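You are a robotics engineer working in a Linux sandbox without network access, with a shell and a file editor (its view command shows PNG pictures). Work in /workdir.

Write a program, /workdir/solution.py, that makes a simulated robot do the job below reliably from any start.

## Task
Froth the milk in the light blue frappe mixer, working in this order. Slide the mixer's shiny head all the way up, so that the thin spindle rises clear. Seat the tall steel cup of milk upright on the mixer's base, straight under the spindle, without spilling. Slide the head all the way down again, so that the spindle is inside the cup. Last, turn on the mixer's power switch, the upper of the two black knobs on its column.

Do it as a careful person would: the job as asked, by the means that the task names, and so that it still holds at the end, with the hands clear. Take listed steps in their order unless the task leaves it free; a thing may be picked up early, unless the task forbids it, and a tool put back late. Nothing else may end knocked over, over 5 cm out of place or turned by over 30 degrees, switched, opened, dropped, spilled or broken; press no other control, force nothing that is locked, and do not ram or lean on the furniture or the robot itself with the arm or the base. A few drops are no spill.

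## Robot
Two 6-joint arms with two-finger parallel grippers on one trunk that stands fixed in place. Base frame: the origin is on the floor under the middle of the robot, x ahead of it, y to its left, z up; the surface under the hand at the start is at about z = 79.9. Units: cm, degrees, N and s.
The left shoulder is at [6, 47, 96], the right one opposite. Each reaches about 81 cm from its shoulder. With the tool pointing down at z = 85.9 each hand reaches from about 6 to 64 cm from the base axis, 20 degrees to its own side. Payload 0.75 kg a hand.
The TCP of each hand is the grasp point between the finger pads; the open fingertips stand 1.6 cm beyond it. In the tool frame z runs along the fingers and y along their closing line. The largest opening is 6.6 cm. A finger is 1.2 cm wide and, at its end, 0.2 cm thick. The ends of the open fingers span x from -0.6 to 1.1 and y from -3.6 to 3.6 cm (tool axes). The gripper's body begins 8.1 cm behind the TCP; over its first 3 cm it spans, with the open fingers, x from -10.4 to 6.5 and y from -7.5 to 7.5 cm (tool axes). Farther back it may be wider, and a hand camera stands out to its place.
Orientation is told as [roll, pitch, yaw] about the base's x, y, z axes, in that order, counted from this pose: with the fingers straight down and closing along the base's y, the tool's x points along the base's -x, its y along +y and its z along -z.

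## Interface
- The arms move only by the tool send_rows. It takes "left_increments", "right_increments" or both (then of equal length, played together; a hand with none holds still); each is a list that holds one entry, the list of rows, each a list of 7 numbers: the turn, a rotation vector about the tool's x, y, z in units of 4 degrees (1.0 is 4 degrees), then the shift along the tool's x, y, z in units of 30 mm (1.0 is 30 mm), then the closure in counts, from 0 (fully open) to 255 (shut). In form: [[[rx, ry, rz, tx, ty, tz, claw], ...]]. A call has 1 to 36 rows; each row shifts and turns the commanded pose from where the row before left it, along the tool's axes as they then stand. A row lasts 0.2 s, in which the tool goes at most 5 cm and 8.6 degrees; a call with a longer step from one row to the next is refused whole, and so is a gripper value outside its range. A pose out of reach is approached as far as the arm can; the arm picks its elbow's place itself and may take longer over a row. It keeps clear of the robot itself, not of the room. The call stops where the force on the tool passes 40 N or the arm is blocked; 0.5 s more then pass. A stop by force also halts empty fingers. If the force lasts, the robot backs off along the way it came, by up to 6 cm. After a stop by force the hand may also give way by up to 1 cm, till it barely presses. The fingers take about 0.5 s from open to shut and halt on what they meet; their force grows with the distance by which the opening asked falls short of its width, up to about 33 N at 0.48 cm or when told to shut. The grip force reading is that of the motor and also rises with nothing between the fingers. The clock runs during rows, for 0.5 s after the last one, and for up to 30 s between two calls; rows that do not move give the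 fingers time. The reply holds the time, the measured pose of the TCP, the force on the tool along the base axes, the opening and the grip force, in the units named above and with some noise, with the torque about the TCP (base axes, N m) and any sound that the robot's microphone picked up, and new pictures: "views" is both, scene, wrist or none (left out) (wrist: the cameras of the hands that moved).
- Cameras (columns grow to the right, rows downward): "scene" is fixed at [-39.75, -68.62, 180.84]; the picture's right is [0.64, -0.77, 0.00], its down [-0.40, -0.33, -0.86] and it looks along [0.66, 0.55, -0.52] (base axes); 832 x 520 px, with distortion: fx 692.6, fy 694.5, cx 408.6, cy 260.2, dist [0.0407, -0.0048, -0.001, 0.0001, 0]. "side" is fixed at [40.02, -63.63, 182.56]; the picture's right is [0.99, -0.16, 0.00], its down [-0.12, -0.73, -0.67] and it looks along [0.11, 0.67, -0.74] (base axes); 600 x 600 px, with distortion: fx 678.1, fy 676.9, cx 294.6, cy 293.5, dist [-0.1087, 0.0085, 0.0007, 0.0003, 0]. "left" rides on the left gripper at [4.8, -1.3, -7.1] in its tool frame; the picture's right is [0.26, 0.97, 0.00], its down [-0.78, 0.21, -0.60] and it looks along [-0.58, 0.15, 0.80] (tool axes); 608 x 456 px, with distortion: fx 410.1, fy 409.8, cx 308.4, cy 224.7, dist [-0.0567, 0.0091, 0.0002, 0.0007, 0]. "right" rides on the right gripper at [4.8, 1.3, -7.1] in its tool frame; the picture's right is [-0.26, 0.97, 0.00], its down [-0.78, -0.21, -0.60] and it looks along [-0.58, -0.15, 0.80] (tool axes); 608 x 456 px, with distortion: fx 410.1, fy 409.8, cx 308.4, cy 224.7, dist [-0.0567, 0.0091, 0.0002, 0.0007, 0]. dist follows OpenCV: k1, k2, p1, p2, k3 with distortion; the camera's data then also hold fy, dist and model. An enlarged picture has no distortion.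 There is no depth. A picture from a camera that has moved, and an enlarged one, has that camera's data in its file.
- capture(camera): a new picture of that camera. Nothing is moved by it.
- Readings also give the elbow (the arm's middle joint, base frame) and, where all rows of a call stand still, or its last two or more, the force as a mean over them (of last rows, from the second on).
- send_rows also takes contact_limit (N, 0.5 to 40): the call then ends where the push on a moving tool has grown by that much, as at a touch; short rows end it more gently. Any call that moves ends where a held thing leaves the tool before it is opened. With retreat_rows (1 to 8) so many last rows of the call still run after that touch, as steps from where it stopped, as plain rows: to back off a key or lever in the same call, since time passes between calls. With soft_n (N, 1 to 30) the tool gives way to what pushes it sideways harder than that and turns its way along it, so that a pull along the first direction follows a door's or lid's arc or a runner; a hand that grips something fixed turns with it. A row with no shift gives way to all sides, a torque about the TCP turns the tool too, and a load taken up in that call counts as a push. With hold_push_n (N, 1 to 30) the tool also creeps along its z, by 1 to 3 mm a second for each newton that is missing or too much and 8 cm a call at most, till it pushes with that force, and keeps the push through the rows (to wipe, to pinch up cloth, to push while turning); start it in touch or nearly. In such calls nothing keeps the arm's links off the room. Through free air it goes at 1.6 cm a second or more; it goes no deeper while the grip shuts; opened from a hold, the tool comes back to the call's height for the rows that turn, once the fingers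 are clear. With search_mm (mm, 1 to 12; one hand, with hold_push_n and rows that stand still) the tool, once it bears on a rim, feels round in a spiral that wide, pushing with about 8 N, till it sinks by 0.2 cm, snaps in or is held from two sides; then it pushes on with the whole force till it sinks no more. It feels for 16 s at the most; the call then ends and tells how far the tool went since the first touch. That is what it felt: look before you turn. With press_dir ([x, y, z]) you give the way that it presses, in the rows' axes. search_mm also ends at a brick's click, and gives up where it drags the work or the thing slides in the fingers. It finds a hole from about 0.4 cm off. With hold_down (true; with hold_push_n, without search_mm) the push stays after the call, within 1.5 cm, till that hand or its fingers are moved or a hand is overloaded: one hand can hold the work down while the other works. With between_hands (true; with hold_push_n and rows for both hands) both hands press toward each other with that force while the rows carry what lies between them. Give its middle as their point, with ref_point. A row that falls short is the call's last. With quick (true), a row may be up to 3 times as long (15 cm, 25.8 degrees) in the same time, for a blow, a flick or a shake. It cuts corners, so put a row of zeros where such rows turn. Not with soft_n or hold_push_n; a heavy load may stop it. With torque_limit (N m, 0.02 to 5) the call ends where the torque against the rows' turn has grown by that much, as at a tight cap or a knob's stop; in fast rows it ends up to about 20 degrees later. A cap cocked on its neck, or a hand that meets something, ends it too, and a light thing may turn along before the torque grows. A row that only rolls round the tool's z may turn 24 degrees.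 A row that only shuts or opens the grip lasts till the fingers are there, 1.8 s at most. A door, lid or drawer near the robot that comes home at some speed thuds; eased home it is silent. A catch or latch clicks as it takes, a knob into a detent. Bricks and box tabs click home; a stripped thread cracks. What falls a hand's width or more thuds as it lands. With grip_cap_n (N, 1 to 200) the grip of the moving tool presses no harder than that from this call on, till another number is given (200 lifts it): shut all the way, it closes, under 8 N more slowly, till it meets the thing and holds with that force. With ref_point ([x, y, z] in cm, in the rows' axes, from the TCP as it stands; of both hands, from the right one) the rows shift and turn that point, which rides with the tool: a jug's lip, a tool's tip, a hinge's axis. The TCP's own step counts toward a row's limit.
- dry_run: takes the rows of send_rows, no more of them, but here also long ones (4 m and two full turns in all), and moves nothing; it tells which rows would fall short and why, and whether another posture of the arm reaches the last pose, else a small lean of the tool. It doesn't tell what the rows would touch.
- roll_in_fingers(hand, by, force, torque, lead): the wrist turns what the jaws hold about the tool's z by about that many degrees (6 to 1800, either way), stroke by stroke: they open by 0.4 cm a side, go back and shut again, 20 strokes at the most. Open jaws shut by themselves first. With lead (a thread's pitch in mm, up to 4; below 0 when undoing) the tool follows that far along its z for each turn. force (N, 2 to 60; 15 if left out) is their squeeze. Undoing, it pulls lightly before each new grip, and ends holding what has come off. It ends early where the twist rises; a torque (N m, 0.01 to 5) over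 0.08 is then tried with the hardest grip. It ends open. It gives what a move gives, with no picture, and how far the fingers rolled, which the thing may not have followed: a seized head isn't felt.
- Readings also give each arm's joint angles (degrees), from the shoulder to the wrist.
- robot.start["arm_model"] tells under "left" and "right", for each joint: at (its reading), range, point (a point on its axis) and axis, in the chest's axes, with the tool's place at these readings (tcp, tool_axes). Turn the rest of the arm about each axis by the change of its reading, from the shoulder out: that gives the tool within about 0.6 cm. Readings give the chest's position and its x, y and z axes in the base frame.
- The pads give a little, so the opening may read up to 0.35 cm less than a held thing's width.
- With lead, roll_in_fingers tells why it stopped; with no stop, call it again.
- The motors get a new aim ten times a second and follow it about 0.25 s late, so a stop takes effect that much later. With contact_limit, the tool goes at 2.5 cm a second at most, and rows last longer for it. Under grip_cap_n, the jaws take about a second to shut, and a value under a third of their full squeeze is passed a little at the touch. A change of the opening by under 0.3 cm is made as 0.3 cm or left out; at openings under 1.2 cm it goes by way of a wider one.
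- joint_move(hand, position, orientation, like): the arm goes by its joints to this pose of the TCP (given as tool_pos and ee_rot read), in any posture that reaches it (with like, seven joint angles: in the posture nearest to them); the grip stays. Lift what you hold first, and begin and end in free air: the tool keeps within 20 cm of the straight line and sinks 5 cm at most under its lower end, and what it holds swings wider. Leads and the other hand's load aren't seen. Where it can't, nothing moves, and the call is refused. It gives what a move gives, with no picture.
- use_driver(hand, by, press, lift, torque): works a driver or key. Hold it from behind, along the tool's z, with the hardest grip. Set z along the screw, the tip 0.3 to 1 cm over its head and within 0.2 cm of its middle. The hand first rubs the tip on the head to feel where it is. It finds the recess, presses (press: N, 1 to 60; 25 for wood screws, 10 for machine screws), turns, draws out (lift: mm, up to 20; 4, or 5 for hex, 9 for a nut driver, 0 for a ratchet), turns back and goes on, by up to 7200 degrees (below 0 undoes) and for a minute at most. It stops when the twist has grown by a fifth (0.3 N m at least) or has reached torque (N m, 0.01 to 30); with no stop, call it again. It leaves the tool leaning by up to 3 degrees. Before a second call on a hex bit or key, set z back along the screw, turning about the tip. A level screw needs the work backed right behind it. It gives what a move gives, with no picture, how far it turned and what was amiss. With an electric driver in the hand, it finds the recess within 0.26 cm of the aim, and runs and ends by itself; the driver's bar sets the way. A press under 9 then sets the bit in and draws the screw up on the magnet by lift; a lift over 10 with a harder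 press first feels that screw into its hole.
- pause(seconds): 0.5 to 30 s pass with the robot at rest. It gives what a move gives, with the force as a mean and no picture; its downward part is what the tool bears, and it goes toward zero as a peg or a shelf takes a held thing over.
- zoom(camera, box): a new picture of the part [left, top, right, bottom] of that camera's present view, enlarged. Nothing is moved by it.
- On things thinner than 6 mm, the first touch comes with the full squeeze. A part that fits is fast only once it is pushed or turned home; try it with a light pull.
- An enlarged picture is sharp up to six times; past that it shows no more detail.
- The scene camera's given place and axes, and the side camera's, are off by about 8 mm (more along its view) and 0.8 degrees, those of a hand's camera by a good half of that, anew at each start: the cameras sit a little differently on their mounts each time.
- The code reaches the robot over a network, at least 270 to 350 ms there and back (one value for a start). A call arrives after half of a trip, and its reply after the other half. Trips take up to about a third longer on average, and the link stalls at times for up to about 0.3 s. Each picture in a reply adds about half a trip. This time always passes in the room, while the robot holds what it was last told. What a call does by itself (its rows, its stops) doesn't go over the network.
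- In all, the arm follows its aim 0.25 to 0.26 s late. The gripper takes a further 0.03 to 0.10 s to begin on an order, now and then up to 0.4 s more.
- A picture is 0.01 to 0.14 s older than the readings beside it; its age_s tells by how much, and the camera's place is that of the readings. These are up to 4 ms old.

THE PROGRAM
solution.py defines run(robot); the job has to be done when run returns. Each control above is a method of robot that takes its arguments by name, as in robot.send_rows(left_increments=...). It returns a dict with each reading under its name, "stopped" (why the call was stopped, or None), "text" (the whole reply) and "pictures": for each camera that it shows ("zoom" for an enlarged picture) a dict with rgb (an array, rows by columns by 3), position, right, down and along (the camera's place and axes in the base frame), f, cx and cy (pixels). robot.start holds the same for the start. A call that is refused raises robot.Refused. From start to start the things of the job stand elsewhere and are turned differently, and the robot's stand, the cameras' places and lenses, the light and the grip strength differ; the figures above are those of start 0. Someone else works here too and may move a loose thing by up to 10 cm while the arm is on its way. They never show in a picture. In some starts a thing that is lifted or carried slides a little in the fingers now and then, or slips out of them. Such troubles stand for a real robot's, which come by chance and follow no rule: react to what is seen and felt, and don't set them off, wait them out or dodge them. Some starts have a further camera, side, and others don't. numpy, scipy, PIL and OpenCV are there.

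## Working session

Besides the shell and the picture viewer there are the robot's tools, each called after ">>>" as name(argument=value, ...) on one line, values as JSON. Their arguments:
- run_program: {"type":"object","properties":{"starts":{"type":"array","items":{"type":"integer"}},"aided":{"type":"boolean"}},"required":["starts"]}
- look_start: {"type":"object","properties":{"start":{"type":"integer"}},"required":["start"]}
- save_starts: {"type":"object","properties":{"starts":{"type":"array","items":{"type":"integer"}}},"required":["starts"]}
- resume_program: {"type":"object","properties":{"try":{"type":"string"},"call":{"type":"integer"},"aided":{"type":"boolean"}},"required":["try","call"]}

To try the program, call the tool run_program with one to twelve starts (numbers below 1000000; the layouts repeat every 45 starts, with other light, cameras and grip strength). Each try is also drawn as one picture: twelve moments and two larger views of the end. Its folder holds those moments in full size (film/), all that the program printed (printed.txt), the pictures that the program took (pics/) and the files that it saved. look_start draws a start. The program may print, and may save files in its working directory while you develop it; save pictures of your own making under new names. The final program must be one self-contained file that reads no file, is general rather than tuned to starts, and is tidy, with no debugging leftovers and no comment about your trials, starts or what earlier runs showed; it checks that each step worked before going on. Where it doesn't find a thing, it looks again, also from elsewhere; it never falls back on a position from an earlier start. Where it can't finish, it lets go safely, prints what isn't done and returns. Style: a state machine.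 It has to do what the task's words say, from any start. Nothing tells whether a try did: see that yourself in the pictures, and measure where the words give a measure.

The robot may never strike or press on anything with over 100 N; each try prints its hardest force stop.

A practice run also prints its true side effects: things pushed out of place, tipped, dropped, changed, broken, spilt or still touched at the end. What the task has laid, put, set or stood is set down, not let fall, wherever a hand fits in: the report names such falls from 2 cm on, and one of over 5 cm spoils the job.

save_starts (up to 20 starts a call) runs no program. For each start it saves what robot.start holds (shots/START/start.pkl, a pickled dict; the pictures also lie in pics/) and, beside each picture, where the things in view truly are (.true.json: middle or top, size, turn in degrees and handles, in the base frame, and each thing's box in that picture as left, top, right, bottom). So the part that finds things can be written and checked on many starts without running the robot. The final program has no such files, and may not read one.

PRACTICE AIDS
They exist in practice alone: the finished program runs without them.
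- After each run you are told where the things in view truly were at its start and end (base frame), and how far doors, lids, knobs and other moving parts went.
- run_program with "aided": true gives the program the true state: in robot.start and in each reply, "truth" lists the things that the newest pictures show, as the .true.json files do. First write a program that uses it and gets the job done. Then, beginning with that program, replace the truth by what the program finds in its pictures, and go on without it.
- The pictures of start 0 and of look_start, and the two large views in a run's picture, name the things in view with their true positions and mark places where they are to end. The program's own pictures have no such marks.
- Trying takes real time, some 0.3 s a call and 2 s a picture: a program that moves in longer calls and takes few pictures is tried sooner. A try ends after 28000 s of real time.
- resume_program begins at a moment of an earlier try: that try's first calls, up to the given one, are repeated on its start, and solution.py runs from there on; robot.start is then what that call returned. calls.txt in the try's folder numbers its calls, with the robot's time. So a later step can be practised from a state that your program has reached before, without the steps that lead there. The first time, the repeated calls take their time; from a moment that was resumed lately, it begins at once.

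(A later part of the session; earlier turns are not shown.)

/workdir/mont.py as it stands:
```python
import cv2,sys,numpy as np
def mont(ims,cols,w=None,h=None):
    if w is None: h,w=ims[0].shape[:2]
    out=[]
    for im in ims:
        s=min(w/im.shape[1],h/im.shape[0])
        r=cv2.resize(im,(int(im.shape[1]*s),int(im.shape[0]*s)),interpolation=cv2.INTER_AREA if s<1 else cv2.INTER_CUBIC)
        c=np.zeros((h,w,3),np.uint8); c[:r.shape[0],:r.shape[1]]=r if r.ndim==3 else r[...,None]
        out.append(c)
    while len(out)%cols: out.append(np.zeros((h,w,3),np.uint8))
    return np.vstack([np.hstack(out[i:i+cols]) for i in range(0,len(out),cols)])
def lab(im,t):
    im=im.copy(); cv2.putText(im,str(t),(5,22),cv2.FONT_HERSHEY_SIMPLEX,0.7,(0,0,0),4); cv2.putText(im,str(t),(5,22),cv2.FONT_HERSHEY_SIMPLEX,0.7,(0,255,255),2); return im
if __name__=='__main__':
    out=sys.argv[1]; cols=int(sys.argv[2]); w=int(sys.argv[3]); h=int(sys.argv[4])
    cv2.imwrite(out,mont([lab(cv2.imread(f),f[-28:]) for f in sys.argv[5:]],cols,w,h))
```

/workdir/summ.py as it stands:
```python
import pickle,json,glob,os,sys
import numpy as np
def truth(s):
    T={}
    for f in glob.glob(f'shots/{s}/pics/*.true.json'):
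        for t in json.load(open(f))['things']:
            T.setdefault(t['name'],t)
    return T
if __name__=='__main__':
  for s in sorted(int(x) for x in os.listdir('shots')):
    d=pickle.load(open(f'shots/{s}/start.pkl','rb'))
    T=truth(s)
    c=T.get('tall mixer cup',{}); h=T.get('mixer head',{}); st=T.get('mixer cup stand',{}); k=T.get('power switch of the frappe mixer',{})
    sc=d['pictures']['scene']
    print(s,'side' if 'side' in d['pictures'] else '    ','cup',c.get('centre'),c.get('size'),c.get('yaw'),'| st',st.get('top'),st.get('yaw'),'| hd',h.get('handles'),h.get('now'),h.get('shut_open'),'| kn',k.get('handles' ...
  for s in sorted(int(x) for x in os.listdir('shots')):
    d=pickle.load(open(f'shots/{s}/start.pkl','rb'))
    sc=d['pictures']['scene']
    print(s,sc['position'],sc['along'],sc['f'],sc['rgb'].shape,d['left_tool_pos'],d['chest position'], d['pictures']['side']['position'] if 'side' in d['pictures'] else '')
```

View /workdir/v/a.jpg

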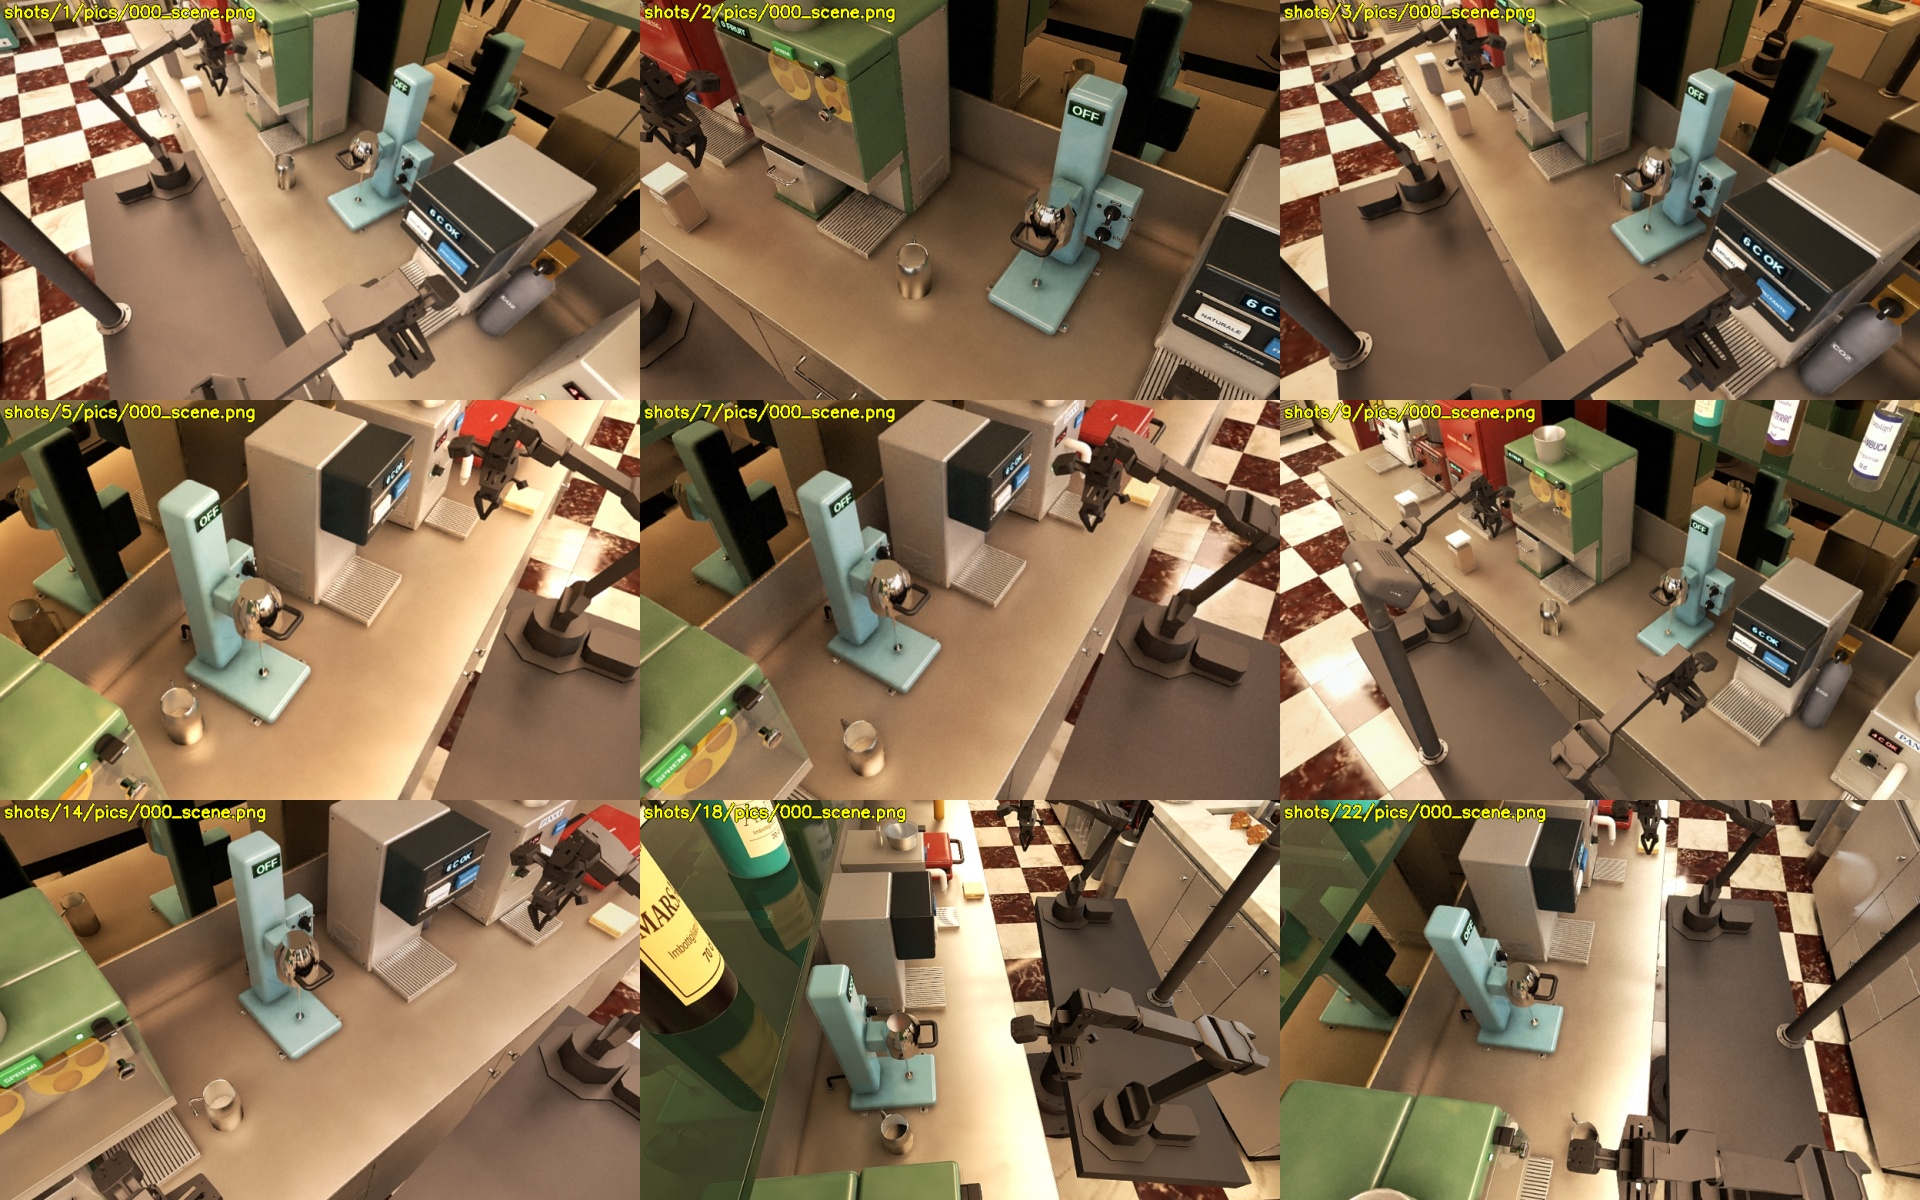

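View /workdir/v/b.jpg

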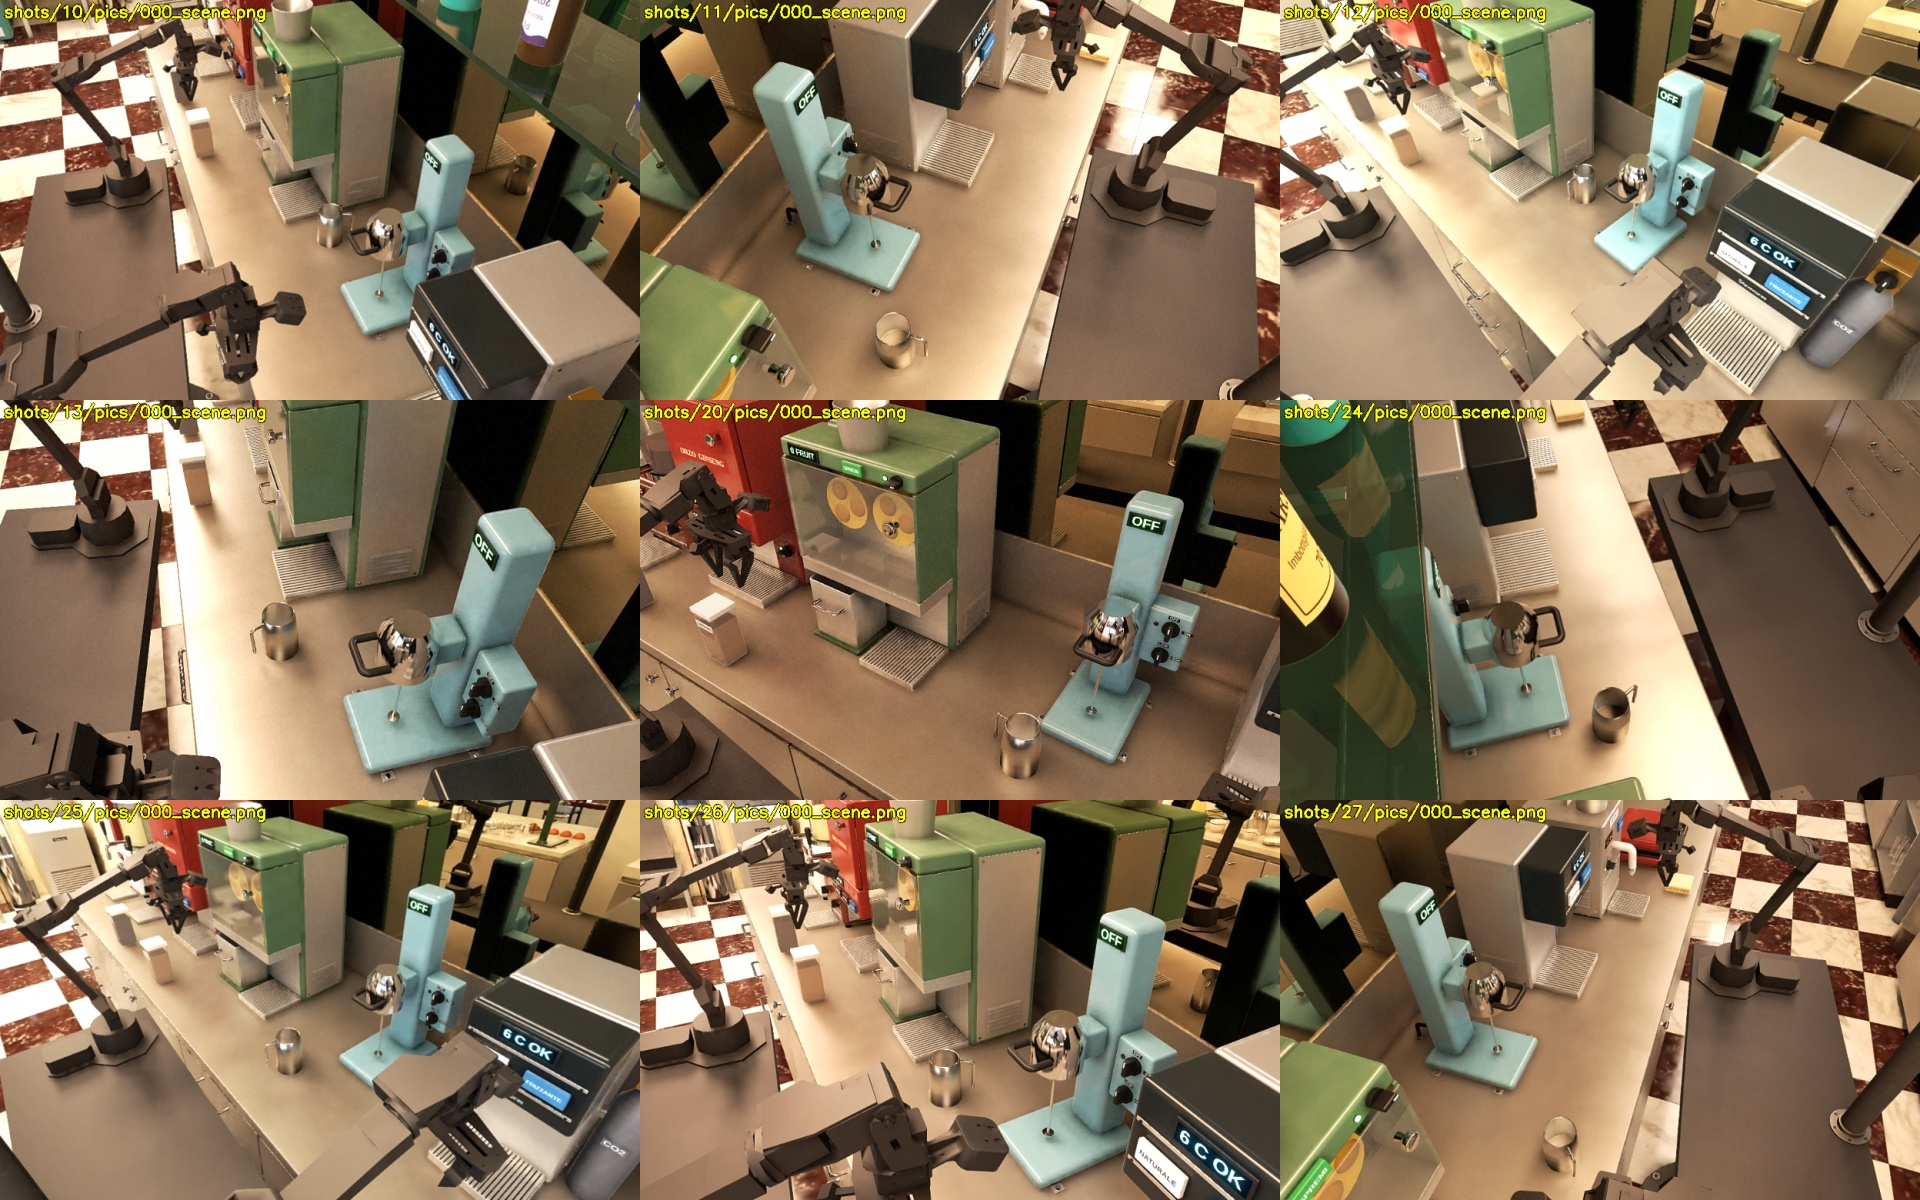

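>>> save_starts(starts=[30,31,32,33,34,35,36,37,38,39,40,41,42,43,44,45,46,63,90,1000])

```text
shots/30: start.pkl, pics/000_scene.true.json, pics/000_right.true.json, pics/000_left.true.json, pics/000_side.true.json
shots/31: start.pkl, pics/000_scene.true.json, pics/000_right.true.json, pics/000_left.true.json, pics/000_side.true.json
shots/32: start.pkl, pics/000_scene.true.json, pics/000_right.true.json, pics/000_left.true.json, pics/000_side.true.json
shots/33: start.pkl, pics/000_scene.true.json, pics/000_right.true.json, pics/000_left.true.json, pics/000_side.true.json
shots/34: start.pkl, pics/000_scene.true.json, pics/000_right.true.json, pics/000_left.true.json, pics/000_side.true.json
shots/35: start.pkl, pics/000_scene.true.json, pics/000_right.true.json, pics/000_left.true.json, pics/000_side.true.json
shots/36: start.pkl, pics/000_scene.true.json, pics/000_right.true.json, pics/000_left.true.json, pics/000_side.true.json
shots/37: start.pkl, pics/000_scene.true.json, pics/000_right.true.json, pics/000_left.true.json, pics/000_side.true.json
shots/38: start.pkl, pics/000_scene.true.json, pics/000_right.true.json, pics/000_left.true.json, pics/000_side.true.json
shots/39: start.pkl, pics/000_scene.true.json, pics/000_right.true.json, pics/000_left.true.json, pics/000_side.true.json
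shots/40: start.pkl, pics/000_scene.true.json, pics/000_right.true.json, pics/000_left.true.json, pics/000_side.true.json
shots/41: start.pkl, pics/000_scene.true.json, pics/000_right.true.json, pics/000_left.true.json, pics/000_side.true.json
shots/42: start.pkl, pics/000_scene.true.json, pics/000_right.true.json, pics/000_left.true.json, pics/000_side.true.json
shots/43: start.pkl, pics/000_scene.true.json, pics/000_right.true.json, pics/000_left.true.json, pics/000_side.true.json
shots/44: start.pkl, pics/000_scene.true.json, pics/000_right.true.json, pics/000_left.true.json, pics/000_side.true.json
shots/45: start.pkl, pics/000_scene.true.json, pics/000_right.true.json, pics/000_left.true.json, pics/000_side.true.json
shots/46: start.pkl, pics/000_scene.true.json, pics/000_right.true.json, pics/000_left.true.json, pics/000_side.true.json
shots/63: start.pkl, pics/000_scene.true.json, pics/000_right.true.json, pics/000_left.true.json, pics/000_side.true.json
shots/90: start.pkl, pics/000_scene.true.json, pics/000_right.true.json, pics/000_left.true.json, pics/000_side.true.json
shots/1000: start.pkl, pics/000_scene.true.json, pics/000_right.true.json, pics/000_left.true.json, pics/000_side.true.json
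```

```bash
cd /workdir && python3 summ.py | awk '$1>=30' | cut -c1-200; cat > solution.py <<'E'
import numpy as np
def proj(p,X):
    d=np.array(X,float)-p['position']
    z=d@p['along']
    return np.array([p['cx']+p['f']*(d@p['right'])/z,p['cy']+p['f']*(d@p['down'])/z]),z
def run(robot):
    T={t['name']:t for t in robot.start['truth']} if isinstance(robot.start['truth'],list) else robot.start['truth']
    print(type(robot.start['truth']), list(T))
    for cam in ('scene','side'):
        p=robot.start['pictures'][cam]
        st=np.array(T['mixer cup stand']['top'])
        for X,r in ((T['tall mixer cup']['centre'],10),(T['power switch of the frappe mixer']['centre'],10),(T['mixer head']['centre'],14),(st+[5,0,20],35)):
            u,z=proj(p,X); h=r*p['f']/z
            H,W=p['rgb'].shape[:2]
            b=[max(0,int(u[0]-h)),max(0,int(u[1]-h)),min(W,int(u[0]+h)),min(H,int(u[1]+h))]
            r=robot.zoom(camera=cam,box=b)
            q=r['pictures']['zoom']
            print(b,r['text'],{k:(v if k!='rgb' else v.shape) for k,v in q.items()})
    print([k for k in dir(robot) if not k.startswith('_')])
E
```

```text
30 side cup [55.9, 16.4, 86.5] [11.3, 8.0, 11.5] 36.0 | st [68.9, -10.8, 83.7] -89.0 | hd [[60.2, -11.0, 107.7]] 12.0 [0.0, 12.0] | kn [[77.2, -20.1, 106.2]] 0.0 [1.0, 0.02, 0.0]
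31 side cup [50.2, 3.7, 85.0] [11.3, 8.0, 11.5] 178.0 | st [73.4, -17.8, 82.3] -85.0 | hd [[64.8, -18.5, 106.3]] 12.0 [0.0, 12.0] | kn [[82.3, -26.6, 104.8]] 0.0 [1.0, 0.08, 0.0]
32 side cup [56.1, 20.8, 85.1] [11.3, 8.0, 11.5] 110.0 | st [63.9, -11.6, 82.3] -92.0 | hd [[55.2, -11.3, 106.3]] 12.0 [0.0, 12.0] | kn [[71.6, -21.4, 104.8]] 0.0 [1.0, -0.04, 0.0]
33 side cup [57.0, 52.5, 86.4] [11.3, 8.0, 11.5] 74.0 | st [65.9, 35.6, 83.6] -84.0 | hd [[57.2, 34.7, 107.6]] 12.0 [0.0, 12.0] | kn [[74.9, 27.0, 106.2]] 0.0 [0.99, 0.1, 0.0]
34 side cup [43.3, 24.0, 85.4] [11.3, 8.0, 11.5] -69.0 | st [65.3, -11.1, 82.7] -87.0 | hd [[56.6, -11.6, 106.6]] 12.0 [0.0, 12.0] | kn [[74.0, -20.2, 105.1]] 0.0 [1.0, 0.06, 0.0]
35 side cup [61.9, 14.1, 85.7] [11.3, 8.0, 11.5] -29.0 | st [62.8, -9.8, 83.0] -93.0 | hd [[54.1, -9.4, 106.9]] 12.0 [0.0, 12.0] | kn [[70.5, -19.6, 105.4]] 0.0 [1.0, -0.05, 0.0]
36 side cup [39.3, 27.5, 85.9] [11.3, 8.0, 11.5] 125.0 | st [60.9, 4.7, 83.2] -88.0 | hd [[52.2, 4.5, 107.2]] 12.0 [0.0, 12.0] | kn [[69.3, -4.5, 105.7]] 0.0 [1.0, 0.03, 0.0]
37 side cup [66.3, 13.6, 86.5] [11.3, 8.0, 11.5] 46.0 | st [65.8, -10.9, 83.8] -94.0 | hd [[57.1, -10.4, 107.8]] 12.0 [0.0, 12.0] | kn [[73.3, -20.9, 106.3]] 0.0 [1.0, -0.06, 0.0]
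38 side cup [53.1, 20.2, 85.7] [11.3, 8.0, 11.5] 8.0 | st [67.2, -9.0, 83.0] -85.0 | hd [[58.5, -9.7, 106.9]] 12.0 [0.0, 12.0] | kn [[76.1, -17.8, 105.4]] 0.0 [1.0, 0.08, 0.0]
39 side cup [50.0, 2.8, 85.5] [11.3, 8.0, 11.5] -168.0 | st [65.1, -12.5, 82.8] -95.0 | hd [[56.4, -11.7, 106.8]] 12.0 [0.0, 12.0] | kn [[72.3, -22.6, 105.3]] 0.0 [1.0, -0.09, 0.0]
40 side cup [46.0, 22.1, 85.0] [11.3, 8.0, 11.5] -179.0 | st [59.3, -1.4, 82.3] -89.0 | hd [[50.6, -1.6, 106.3]] 12.0 [0.0, 12.0] | kn [[67.6, -10.8, 104.8]] 0.0 [1.0, 0.02, 0.0]
41 side cup [64.7, 4.6, 84.9] [11.3, 8.0, 11.5] 177.0 | st [72.2, -14.7, 82.1] -84.0 | hd [[63.6, -15.5, 106.1]] 12.0 [0.0, 12.0] | kn [[81.2, -23.3, 104.6]] 0.0 [1.0, 0.1, 0.0]
42 side cup [59.5, 11.9, 85.5] [11.3, 8.0, 11.5] 115.0 | st [65.0, -4.3, 82.8] -86.0 | hd [[56.3, -5.0, 106.7]] 12.0 [0.0, 12.0] | kn [[73.8, -13.2, 105.2]] 0.0 [1.0, 0.07, 0.0]
43 side cup [40.3, 17.8, 86.0] [11.3, 8.0, 11.5] -69.0 | st [66.1, -14.8, 83.3] -97.0 | hd [[57.5, -13.8, 107.3]] 12.0 [0.0, 12.0] | kn [[73.1, -25.2, 105.8]] 0.0 [0.99, -0.12, 0.0]
44 side cup [46.5, -2.7, 85.7] [11.3, 8.0, 11.5] -11.0 | st [69.3, -11.7, 83.0] -96.0 | hd [[60.7, -10.8, 107.0]] 12.0 [0.0, 12.0] | kn [[76.4, -22.0, 105.5]] 0.0 [0.99, -0.11, 0.0]
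45 side cup [44.2, 0.5, 85.5] [11.3, 8.0, 11.5] 113.0 | st [66.3, -12.0, 82.8] -85.0 | hd [[57.6, -12.7, 106.7]] 12.0 [0.0, 12.0] | kn [[75.1, -20.8, 105.2]] 0.0 [1.0, 0.08, 0.0]
46 side cup [43.4, 26.8, 85.8] [11.3, 8.0, 11.5] 53.0 | st [61.9, 4.1, 83.0] -87.0 | hd [[53.2, 3.6, 107.0]] 12.0 [0.0, 12.0] | kn [[70.5, -5.0, 105.5]] 0.0 [1.0, 0.05, 0.0]
63 side cup [65.5, 37.1, 86.3] [11.3, 8.0, 11.5] 135.0 | st [63.4, 20.2, 83.6] -83.0 | hd [[54.7, 19.2, 107.6]] 12.0 [0.0, 12.0] | kn [[72.5, 11.8, 106.1]] 0.0 [0.99, 0.12, 0.0]
90 side cup [44.2, 0.5, 85.2] [11.3, 8.0, 11.5] 113.0 | st [66.3, -12.0, 82.4] -85.0 | hd [[57.6, -12.7, 106.4]] 12.0 [0.0, 12.0] | kn [[75.1, -20.8, 104.9]] 0.0 [1.0, 0.08, 0.0]
1000 side cup [65.6, 10.7, 85.2] [11.3, 8.0, 11.5] 167.0 | st [69.7, -16.4, 82.4] -84.0 | hd [[61.1, -17.3, 106.4]] 12.0 [0.0, 12.0] | kn [[78.7, -25.1, 104.9]] 0.0 [1.0, 0.1, 0.0]
30 [ 14.57 -61.38 177.8 ] [ 0.3782  0.6535 -0.6557] 692.6 (520, 832, 3) [29.99, 46.99, 115.77] [0.01, 0.01, 96.0] [ -18.71 -115.01  219.04]
31 [ 24.43 -75.05 166.38] [ 0.3346  0.744  -0.5784] 687.1 (520, 832, 3) [30.02, 46.95, 115.74] [-0.01, -0.0, 96.0] [ 59.64   4.27 210.62]
32 [  2.29 -52.96 177.45] [ 0.5057  0.5554 -0.6601] 692.6 (520, 832, 3) [30.02, 46.96, 115.75] [0.01, -0.0, 96.01] [ 20.74  64.04 177.44]
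33 [ 32.25  92.65 219.68] [ 0.1274 -0.555  -0.822 ] 625.1 (520, 832, 3) [30.02, 46.97, 115.78] [0.0, 0.0, 96.0] [ 39.6  -57.2  192.96]
34 [ 20.75  52.63 188.27] [ 0.2084 -0.5751 -0.7911] 532.5 (520, 832, 3) [29.98, 47.07, 115.75] [0.0, -0.01, 95.98] [ 52.84 -78.27 215.98]
35 [ -3.87 -53.82 172.14] [ 0.6017  0.5405 -0.5881] 692.6 (520, 832, 3) [30.03, 47.03, 115.73] [-0.0, 0.0, 96.0] [-46.2  -95.33 218.08]
36 [-11.05  49.93 171.37] [ 0.5259 -0.5491 -0.6496] 528.3 (520, 832, 3) [30.01, 46.96, 115.77] [-0.0, -0.0, 95.99] [ 16.89 -67.58 171.47]
37 [ 48.97 -60.92 190.42] [ 0.0262  0.6323 -0.7743] 692.6 (520, 832, 3) [30.02, 47.06, 115.75] [-0.01, -0.01, 95.99] [-24.8  -71.9  195.52]
38 [ 27.85  58.35 188.72] [ 0.1762 -0.6221 -0.7629] 600.5 (520, 832, 3) [30.01, 46.96, 115.75] [0.02, -0.02, 95.99] [ 49.79 -68.18 180.53]
39 [ 45.9   59.55 187.54] [ 0.001  -0.6865 -0.7271] 692.6 (520, 832, 3) [30.0, 46.95, 115.72] [-0.02, 0.01, 96.01] [ 52.63 -66.35 184.48]
40 [ 30.35  61.12 182.5 ] [ 0.1204 -0.6406 -0.7584] 610.2 (520, 832, 3) [30.01, 46.97, 115.8] [0.01, 0.0, 96.02] [ 11.1  -51.83 182.55]
41 [ 28.91 -50.43 191.97] [ 0.2538  0.5257 -0.8119] 692.6 (520, 832, 3) [29.97, 46.96, 115.71] [0.01, -0.01, 96.0] [ 31.35  56.04 192.05]
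42 [  5.21 -46.3  184.05] [ 0.5088  0.5022 -0.6992] 692.6 (520, 832, 3) [30.03, 46.98, 115.68] [0.0, 0.01, 96.0] [ 22.94  61.13 184.04]
43 [ 18.71 -73.98 169.45] [ 0.3102  0.7612 -0.5696] 692.6 (520, 832, 3) [29.97, 47.02, 115.75] [0.01, -0.01, 95.99] [ 41.76  75.01 169.43]
44 [ 38.39 -70.62 182.1 ] [ 0.1472  0.6949 -0.7039] 692.6 (520, 832, 3) [30.01, 47.0, 115.8] [0.01, -0.01, 95.98] [ 62.2   58.34 189.22]
45 [ 37.18 -72.04 173.03] [ 0.1377  0.7405 -0.6578] 692.6 (520, 832, 3) [30.02, 47.05, 115.78] [0.01, 0.0, 96.0] [-58.3  -79.13 220.15]
46 [ 23.04 -62.64 179.83] [ 0.2332  0.7259 -0.6471] 692.6 (520, 832, 3) [30.04, 47.05, 115.71] [0.01, 0.01, 96.01] [ 42.42  67.96 179.73]
63 [ 34.24  62.39 189.2 ] [ 0.1766 -0.5503 -0.8161] 578.6 (520, 832, 3) [30.03, 46.97, 115.73] [0.0, 0.02, 96.01] [-22.77  44.6  216.23]
90 [ 41.56 -71.87 173.47] [ 0.0914  0.7355 -0.6713] 692.6 (520, 832, 3) [30.01, 47.06, 115.78] [0.01, 0.03, 96.01] [-29.2  -64.26 195.74]
1000 [ 13.01 -55.06 182.07] [ 0.4735  0.5128 -0.7161] 692.6 (520, 832, 3) [30.0, 47.04, 115.72] [-0.01, 0.02, 96.01] [ 67.66 -83.14 212.93]
```

>>> run_program(starts=[13], aided=true)

```text
start 13: the program ran to its end; ended at 4 s after 8 calls; force stops 0; side effects: none; picture: runs/004_start13/film.png
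truly, at the start (base frame, cm): mixer head middle [70.3, -19.0, 107.7], slid to 12.0 (shut 0.0, open 12.0); tall mixer cup middle [47.3, 3.5, 86.5], turned 27.0 degrees; mixer cup stand top [69.3, -19.1, 83.8], turned -83.0 degrees; power switch of the frappe mixer middle [79.2, -27.5, 106.3], turned to 0.0 degrees (shut 0.0, open 90.0); juicer cover middle [51.3, 34.9, 118.2], turned to 0.0 degrees (shut 0.0, open 95.0); left squeezing drum middle [60.4, 43.3, 119.8], turned to -0.0 degrees (shut 0.0, open 360.0); white-lidded ginseng canister middle [29.4, 62.8, 89.0], turned -83.0 degrees; juicer start key middle [51.6, 32.2, 132.8], slid to -0.0 (shut 0.0, open 0.4); still water key middle [62.7, -53.1, 115.3], slid to -0.0 (shut 0.0, open 0.4); mixer rinse key middle [47.4, 76.5, 104.0], slid to -0.0 (shut 0.0, open 0.4); right squeezing drum middle [62.0, 29.4, 119.8], turned to -0.0 degrees (shut 0.0, open 360.0); peel drawer middle [56.4, 45.9, 89.3], slid to 0.0 (shut 0.0, open 11.0); sparkling water key middle [63.9, -63.0, 115.3], slid to -0.0 (shut 0.0, open 0.4); power switch of the orange juicer middle [52.2, 21.2, 132.8], turned to 90.0 degrees (shut 0.0, open 90.0); powder door middle [47.6, 85.0, 123.9], turned to 0.0 degrees (shut 0.0, open 95.0)
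truly, at the end (base frame, cm): mixer head middle [70.3, -19.0, 107.7], slid to 12.0 (shut 0.0, open 12.0); tall mixer cup middle [47.3, 3.5, 86.5], turned 27.0 degrees; mixer cup stand top [69.3, -19.1, 83.8], turned -83.0 degrees; power switch of the frappe mixer middle [79.2, -27.5, 106.3], turned to 0.0 degrees (shut 0.0, open 90.0); juicer cover middle [51.3, 34.9, 118.2], turned to 0.0 degrees (shut 0.0, open 95.0); left squeezing drum middle [60.4, 43.3, 119.8], turned to -0.0 degrees (shut 0.0, open 360.0); white-lidded ginseng canister middle [29.4, 62.8, 89.0], turned -83.0 degrees; juicer start key middle [51.6, 32.2, 132.8], slid to -0.0 (shut 0.0, open 0.4); still water key middle [62.7, -53.1, 115.3], slid to -0.0 (shut 0.0, open 0.4); mixer rinse key middle [47.4, 76.5, 104.0], slid to -0.0 (shut 0.0, open 0.4); right squeezing drum middle [62.0, 29.4, 119.8], turned to -0.0 degrees (shut 0.0, open 360.0); peel drawer middle [56.4, 45.9, 89.3], slid to 0.0 (shut 0.0, open 11.0); sparkling water key middle [63.9, -63.0, 115.3], slid to -0.0 (shut 0.0, open 0.4); power switch of the orange juicer middle [52.2, 21.2, 132.8], turned to 90.0 degrees (shut 0.0, open 90.0); powder door middle [47.6, 85.0, 123.9], turned to 0.0 degrees (shut 0.0, open 95.0)
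truly, parts that move: mixer head slides from 0 (shut) to 120 (open) mm: 120 at the start, 120 to 120 on the way, 120 at the end; power switch of the frappe mixer turns from 0 (shut) to 90 (open) degrees: 0 at the start, 0 to 0 on the way, 0 at the end; juicer cover turns from 0 (shut) to 95 (open) degrees: 0 at the start, 0 to 0 on the way, 0 at the end; left squeezing drum turns from 0 (shut) to 360 (open) degrees: -0 at the start, -0 to -0 on the way, -0 at the end; juicer start key slides from 0 (shut) to 4 (open) mm: -0 at the start, -0 to -0 on the way, -0 at the end; still water key slides from 0 (shut) to 4 (open) mm: -0 at the start, -0 to -0 on the way, -0 at the end; mixer rinse key slides from 0 (shut) to 4 (open) mm: -0 at the start, -0 to -0 on the way, -0 at the end; right squeezing drum turns from 0 (shut) to 360 (open) degrees: -0 at the start, -0 to -0 on the way, -0 at the end
, 'right': array([ 0.9935, -0.1134,  0.    ]), 'down': array([-0.0847, -0.7415, -0.6655]), 'along': array([ 0.0755,  0.6612, -0.7464]), 'f': 3051.8, 'cx': 643.0, 'cy': 92.9, 'age_s': 0.109, 'rgb': (518, 832, 3)}
[543, 289, 707, 453] 3.18 times; it has an f, cx and cy of its own {'position': array([ 47.64, -70.41, 178.55]), 'right': array([ 0.9935, -0.1134,  0.    ]), 'down': array([-0.0847, -0.7415, -0.6655]), 'along': array([ 0.0755,  0.6612, -0.7464]), 'f': 2204.3, 'cx': -268.3, 'cy': -91.3, 'age_s': 0.087, 'rgb': (518, 832, 3)}
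[429, 206, 648, 425] 2.38 times; it has an f, cx and cy of its own {'position': array([ 47.64, -70.41, 178.55]), 'right': array([ 0.9935, -0.1134,  0.    ]), 'down': array([-0.0847, -0.7415, -0.6655]), 'along': array([ 0.0755,  0.6612, -0.7464]), 'f': 1645.8, 'cx': 108.6, 'cy': 128.4, 'age_s': 0.108, 'rgb': (518, 832, 3)}
[300, 67, 828, 520] 1.15 times; it has an f, cx and cy of its own {'position': array([ 47.64, -70.41, 178.55]), 'right': array([ 0.9935, -0.1134,  0.    ]), 'down': array([-0.0847, -0.7415, -0.6655]), 'along': array([ 0.0755,  0.6612, -0.7464]), 'f': 799.0, 'cx': 346.5, 'cy': 221.0, 'age_s': 0.095, 'rgb': (518, 832, 3)}
[196, 305, 293, 402] 6.14 times; it has an f, cx and cy of its own {'position': array([-22.39, -65.4 , 201.76]), 'right': array([ 0.625 , -0.7806,  0.    ]), 'down': array([-0.5523, -0.4422, -0.7067]), 'along': array([ 0.5517,  0.4417, -0.7075]), 'f': 4493.5, 'cx': 609.1, 'cy': -70.6, 'age_s': 0.086, 'rgb': (600, 600, 3)}
[419, 213, 523, 317] 5.64 times; it has an f, cx and cy of its own {'position': array([-22.39, -65.4 , 201.76]), 'right': array([ 0.625 , -0.7806,  0.    ]), 'down': array([-0.5523, -0.4422, -0.7067]), 'along': array([ 0.5517,  0.4417, -0.7075]), 'f': 4124.4, 'cx': -703.5, 'cy': 463.2, 'age_s': 0.084, 'rgb': (600, 600, 3)}
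[335, 191, 483, 339] 4.01 times; it has an f, cx and cy of its own {'position': array([-22.39, -65.4 , 201.76]), 'right': array([ 0.625 , -0.7806,  0.    ]), 'down': array([-0.5523, -0.4422, -0.7067]), 'along': array([ 0.5517,  0.4417, -0.7075]), 'f': 2930.5, 'cx': -162.1, 'cy': 415.6, 'age_s': 0.115, 'rgb': (600, 600, 3)}
[239, 90, 597, 448] 1.63 times; it has an f, cx and cy of its own {'position': array([-22.39, -65.4 , 201.76]), 'right': array([ 0.625 , -0.7806,  0.    ]), 'down': array([-0.5523, -0.4422, -0.7067]), 'along': array([ 0.5517,  0.4417, -0.7075]), 'f': 1191.5, 'cx': 92.2, 'cy': 341.9, 'age_s': 0.113, 'rgb': (600, 600, 3)}
['Refused', 'start']
```

```bash
cd /workdir && ls runs/004_start13 runs/004_start13/pics; python3 mont.py v/a.jpg 2 832 520 $(ls runs/004_start13/pics/*zoom*.png | head -4);  python3 mont.py v/b.jpg 2 700 700 $(ls runs/004_start13/pics/*zoom*.png | tail -4)
```

```text
runs/004_start13:
calls.txt
film
film.png
pics
printed.txt
solution.py

runs/004_start13/pics:
000_left.json
000_left.png
000_right.json
000_right.png
000_scene.json
000_scene.png
000_side.json
000_side.png
001_zoom.json
001_zoom.png
002_zoom.json
002_zoom.png
003_zoom.json
003_zoom.png
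004_zoom.json
004_zoom.png
005_zoom.json
005_zoom.png
006_zoom.json
006_zoom.png
007_zoom.json
007_zoom.png
008_zoom.json
008_zoom.png
```

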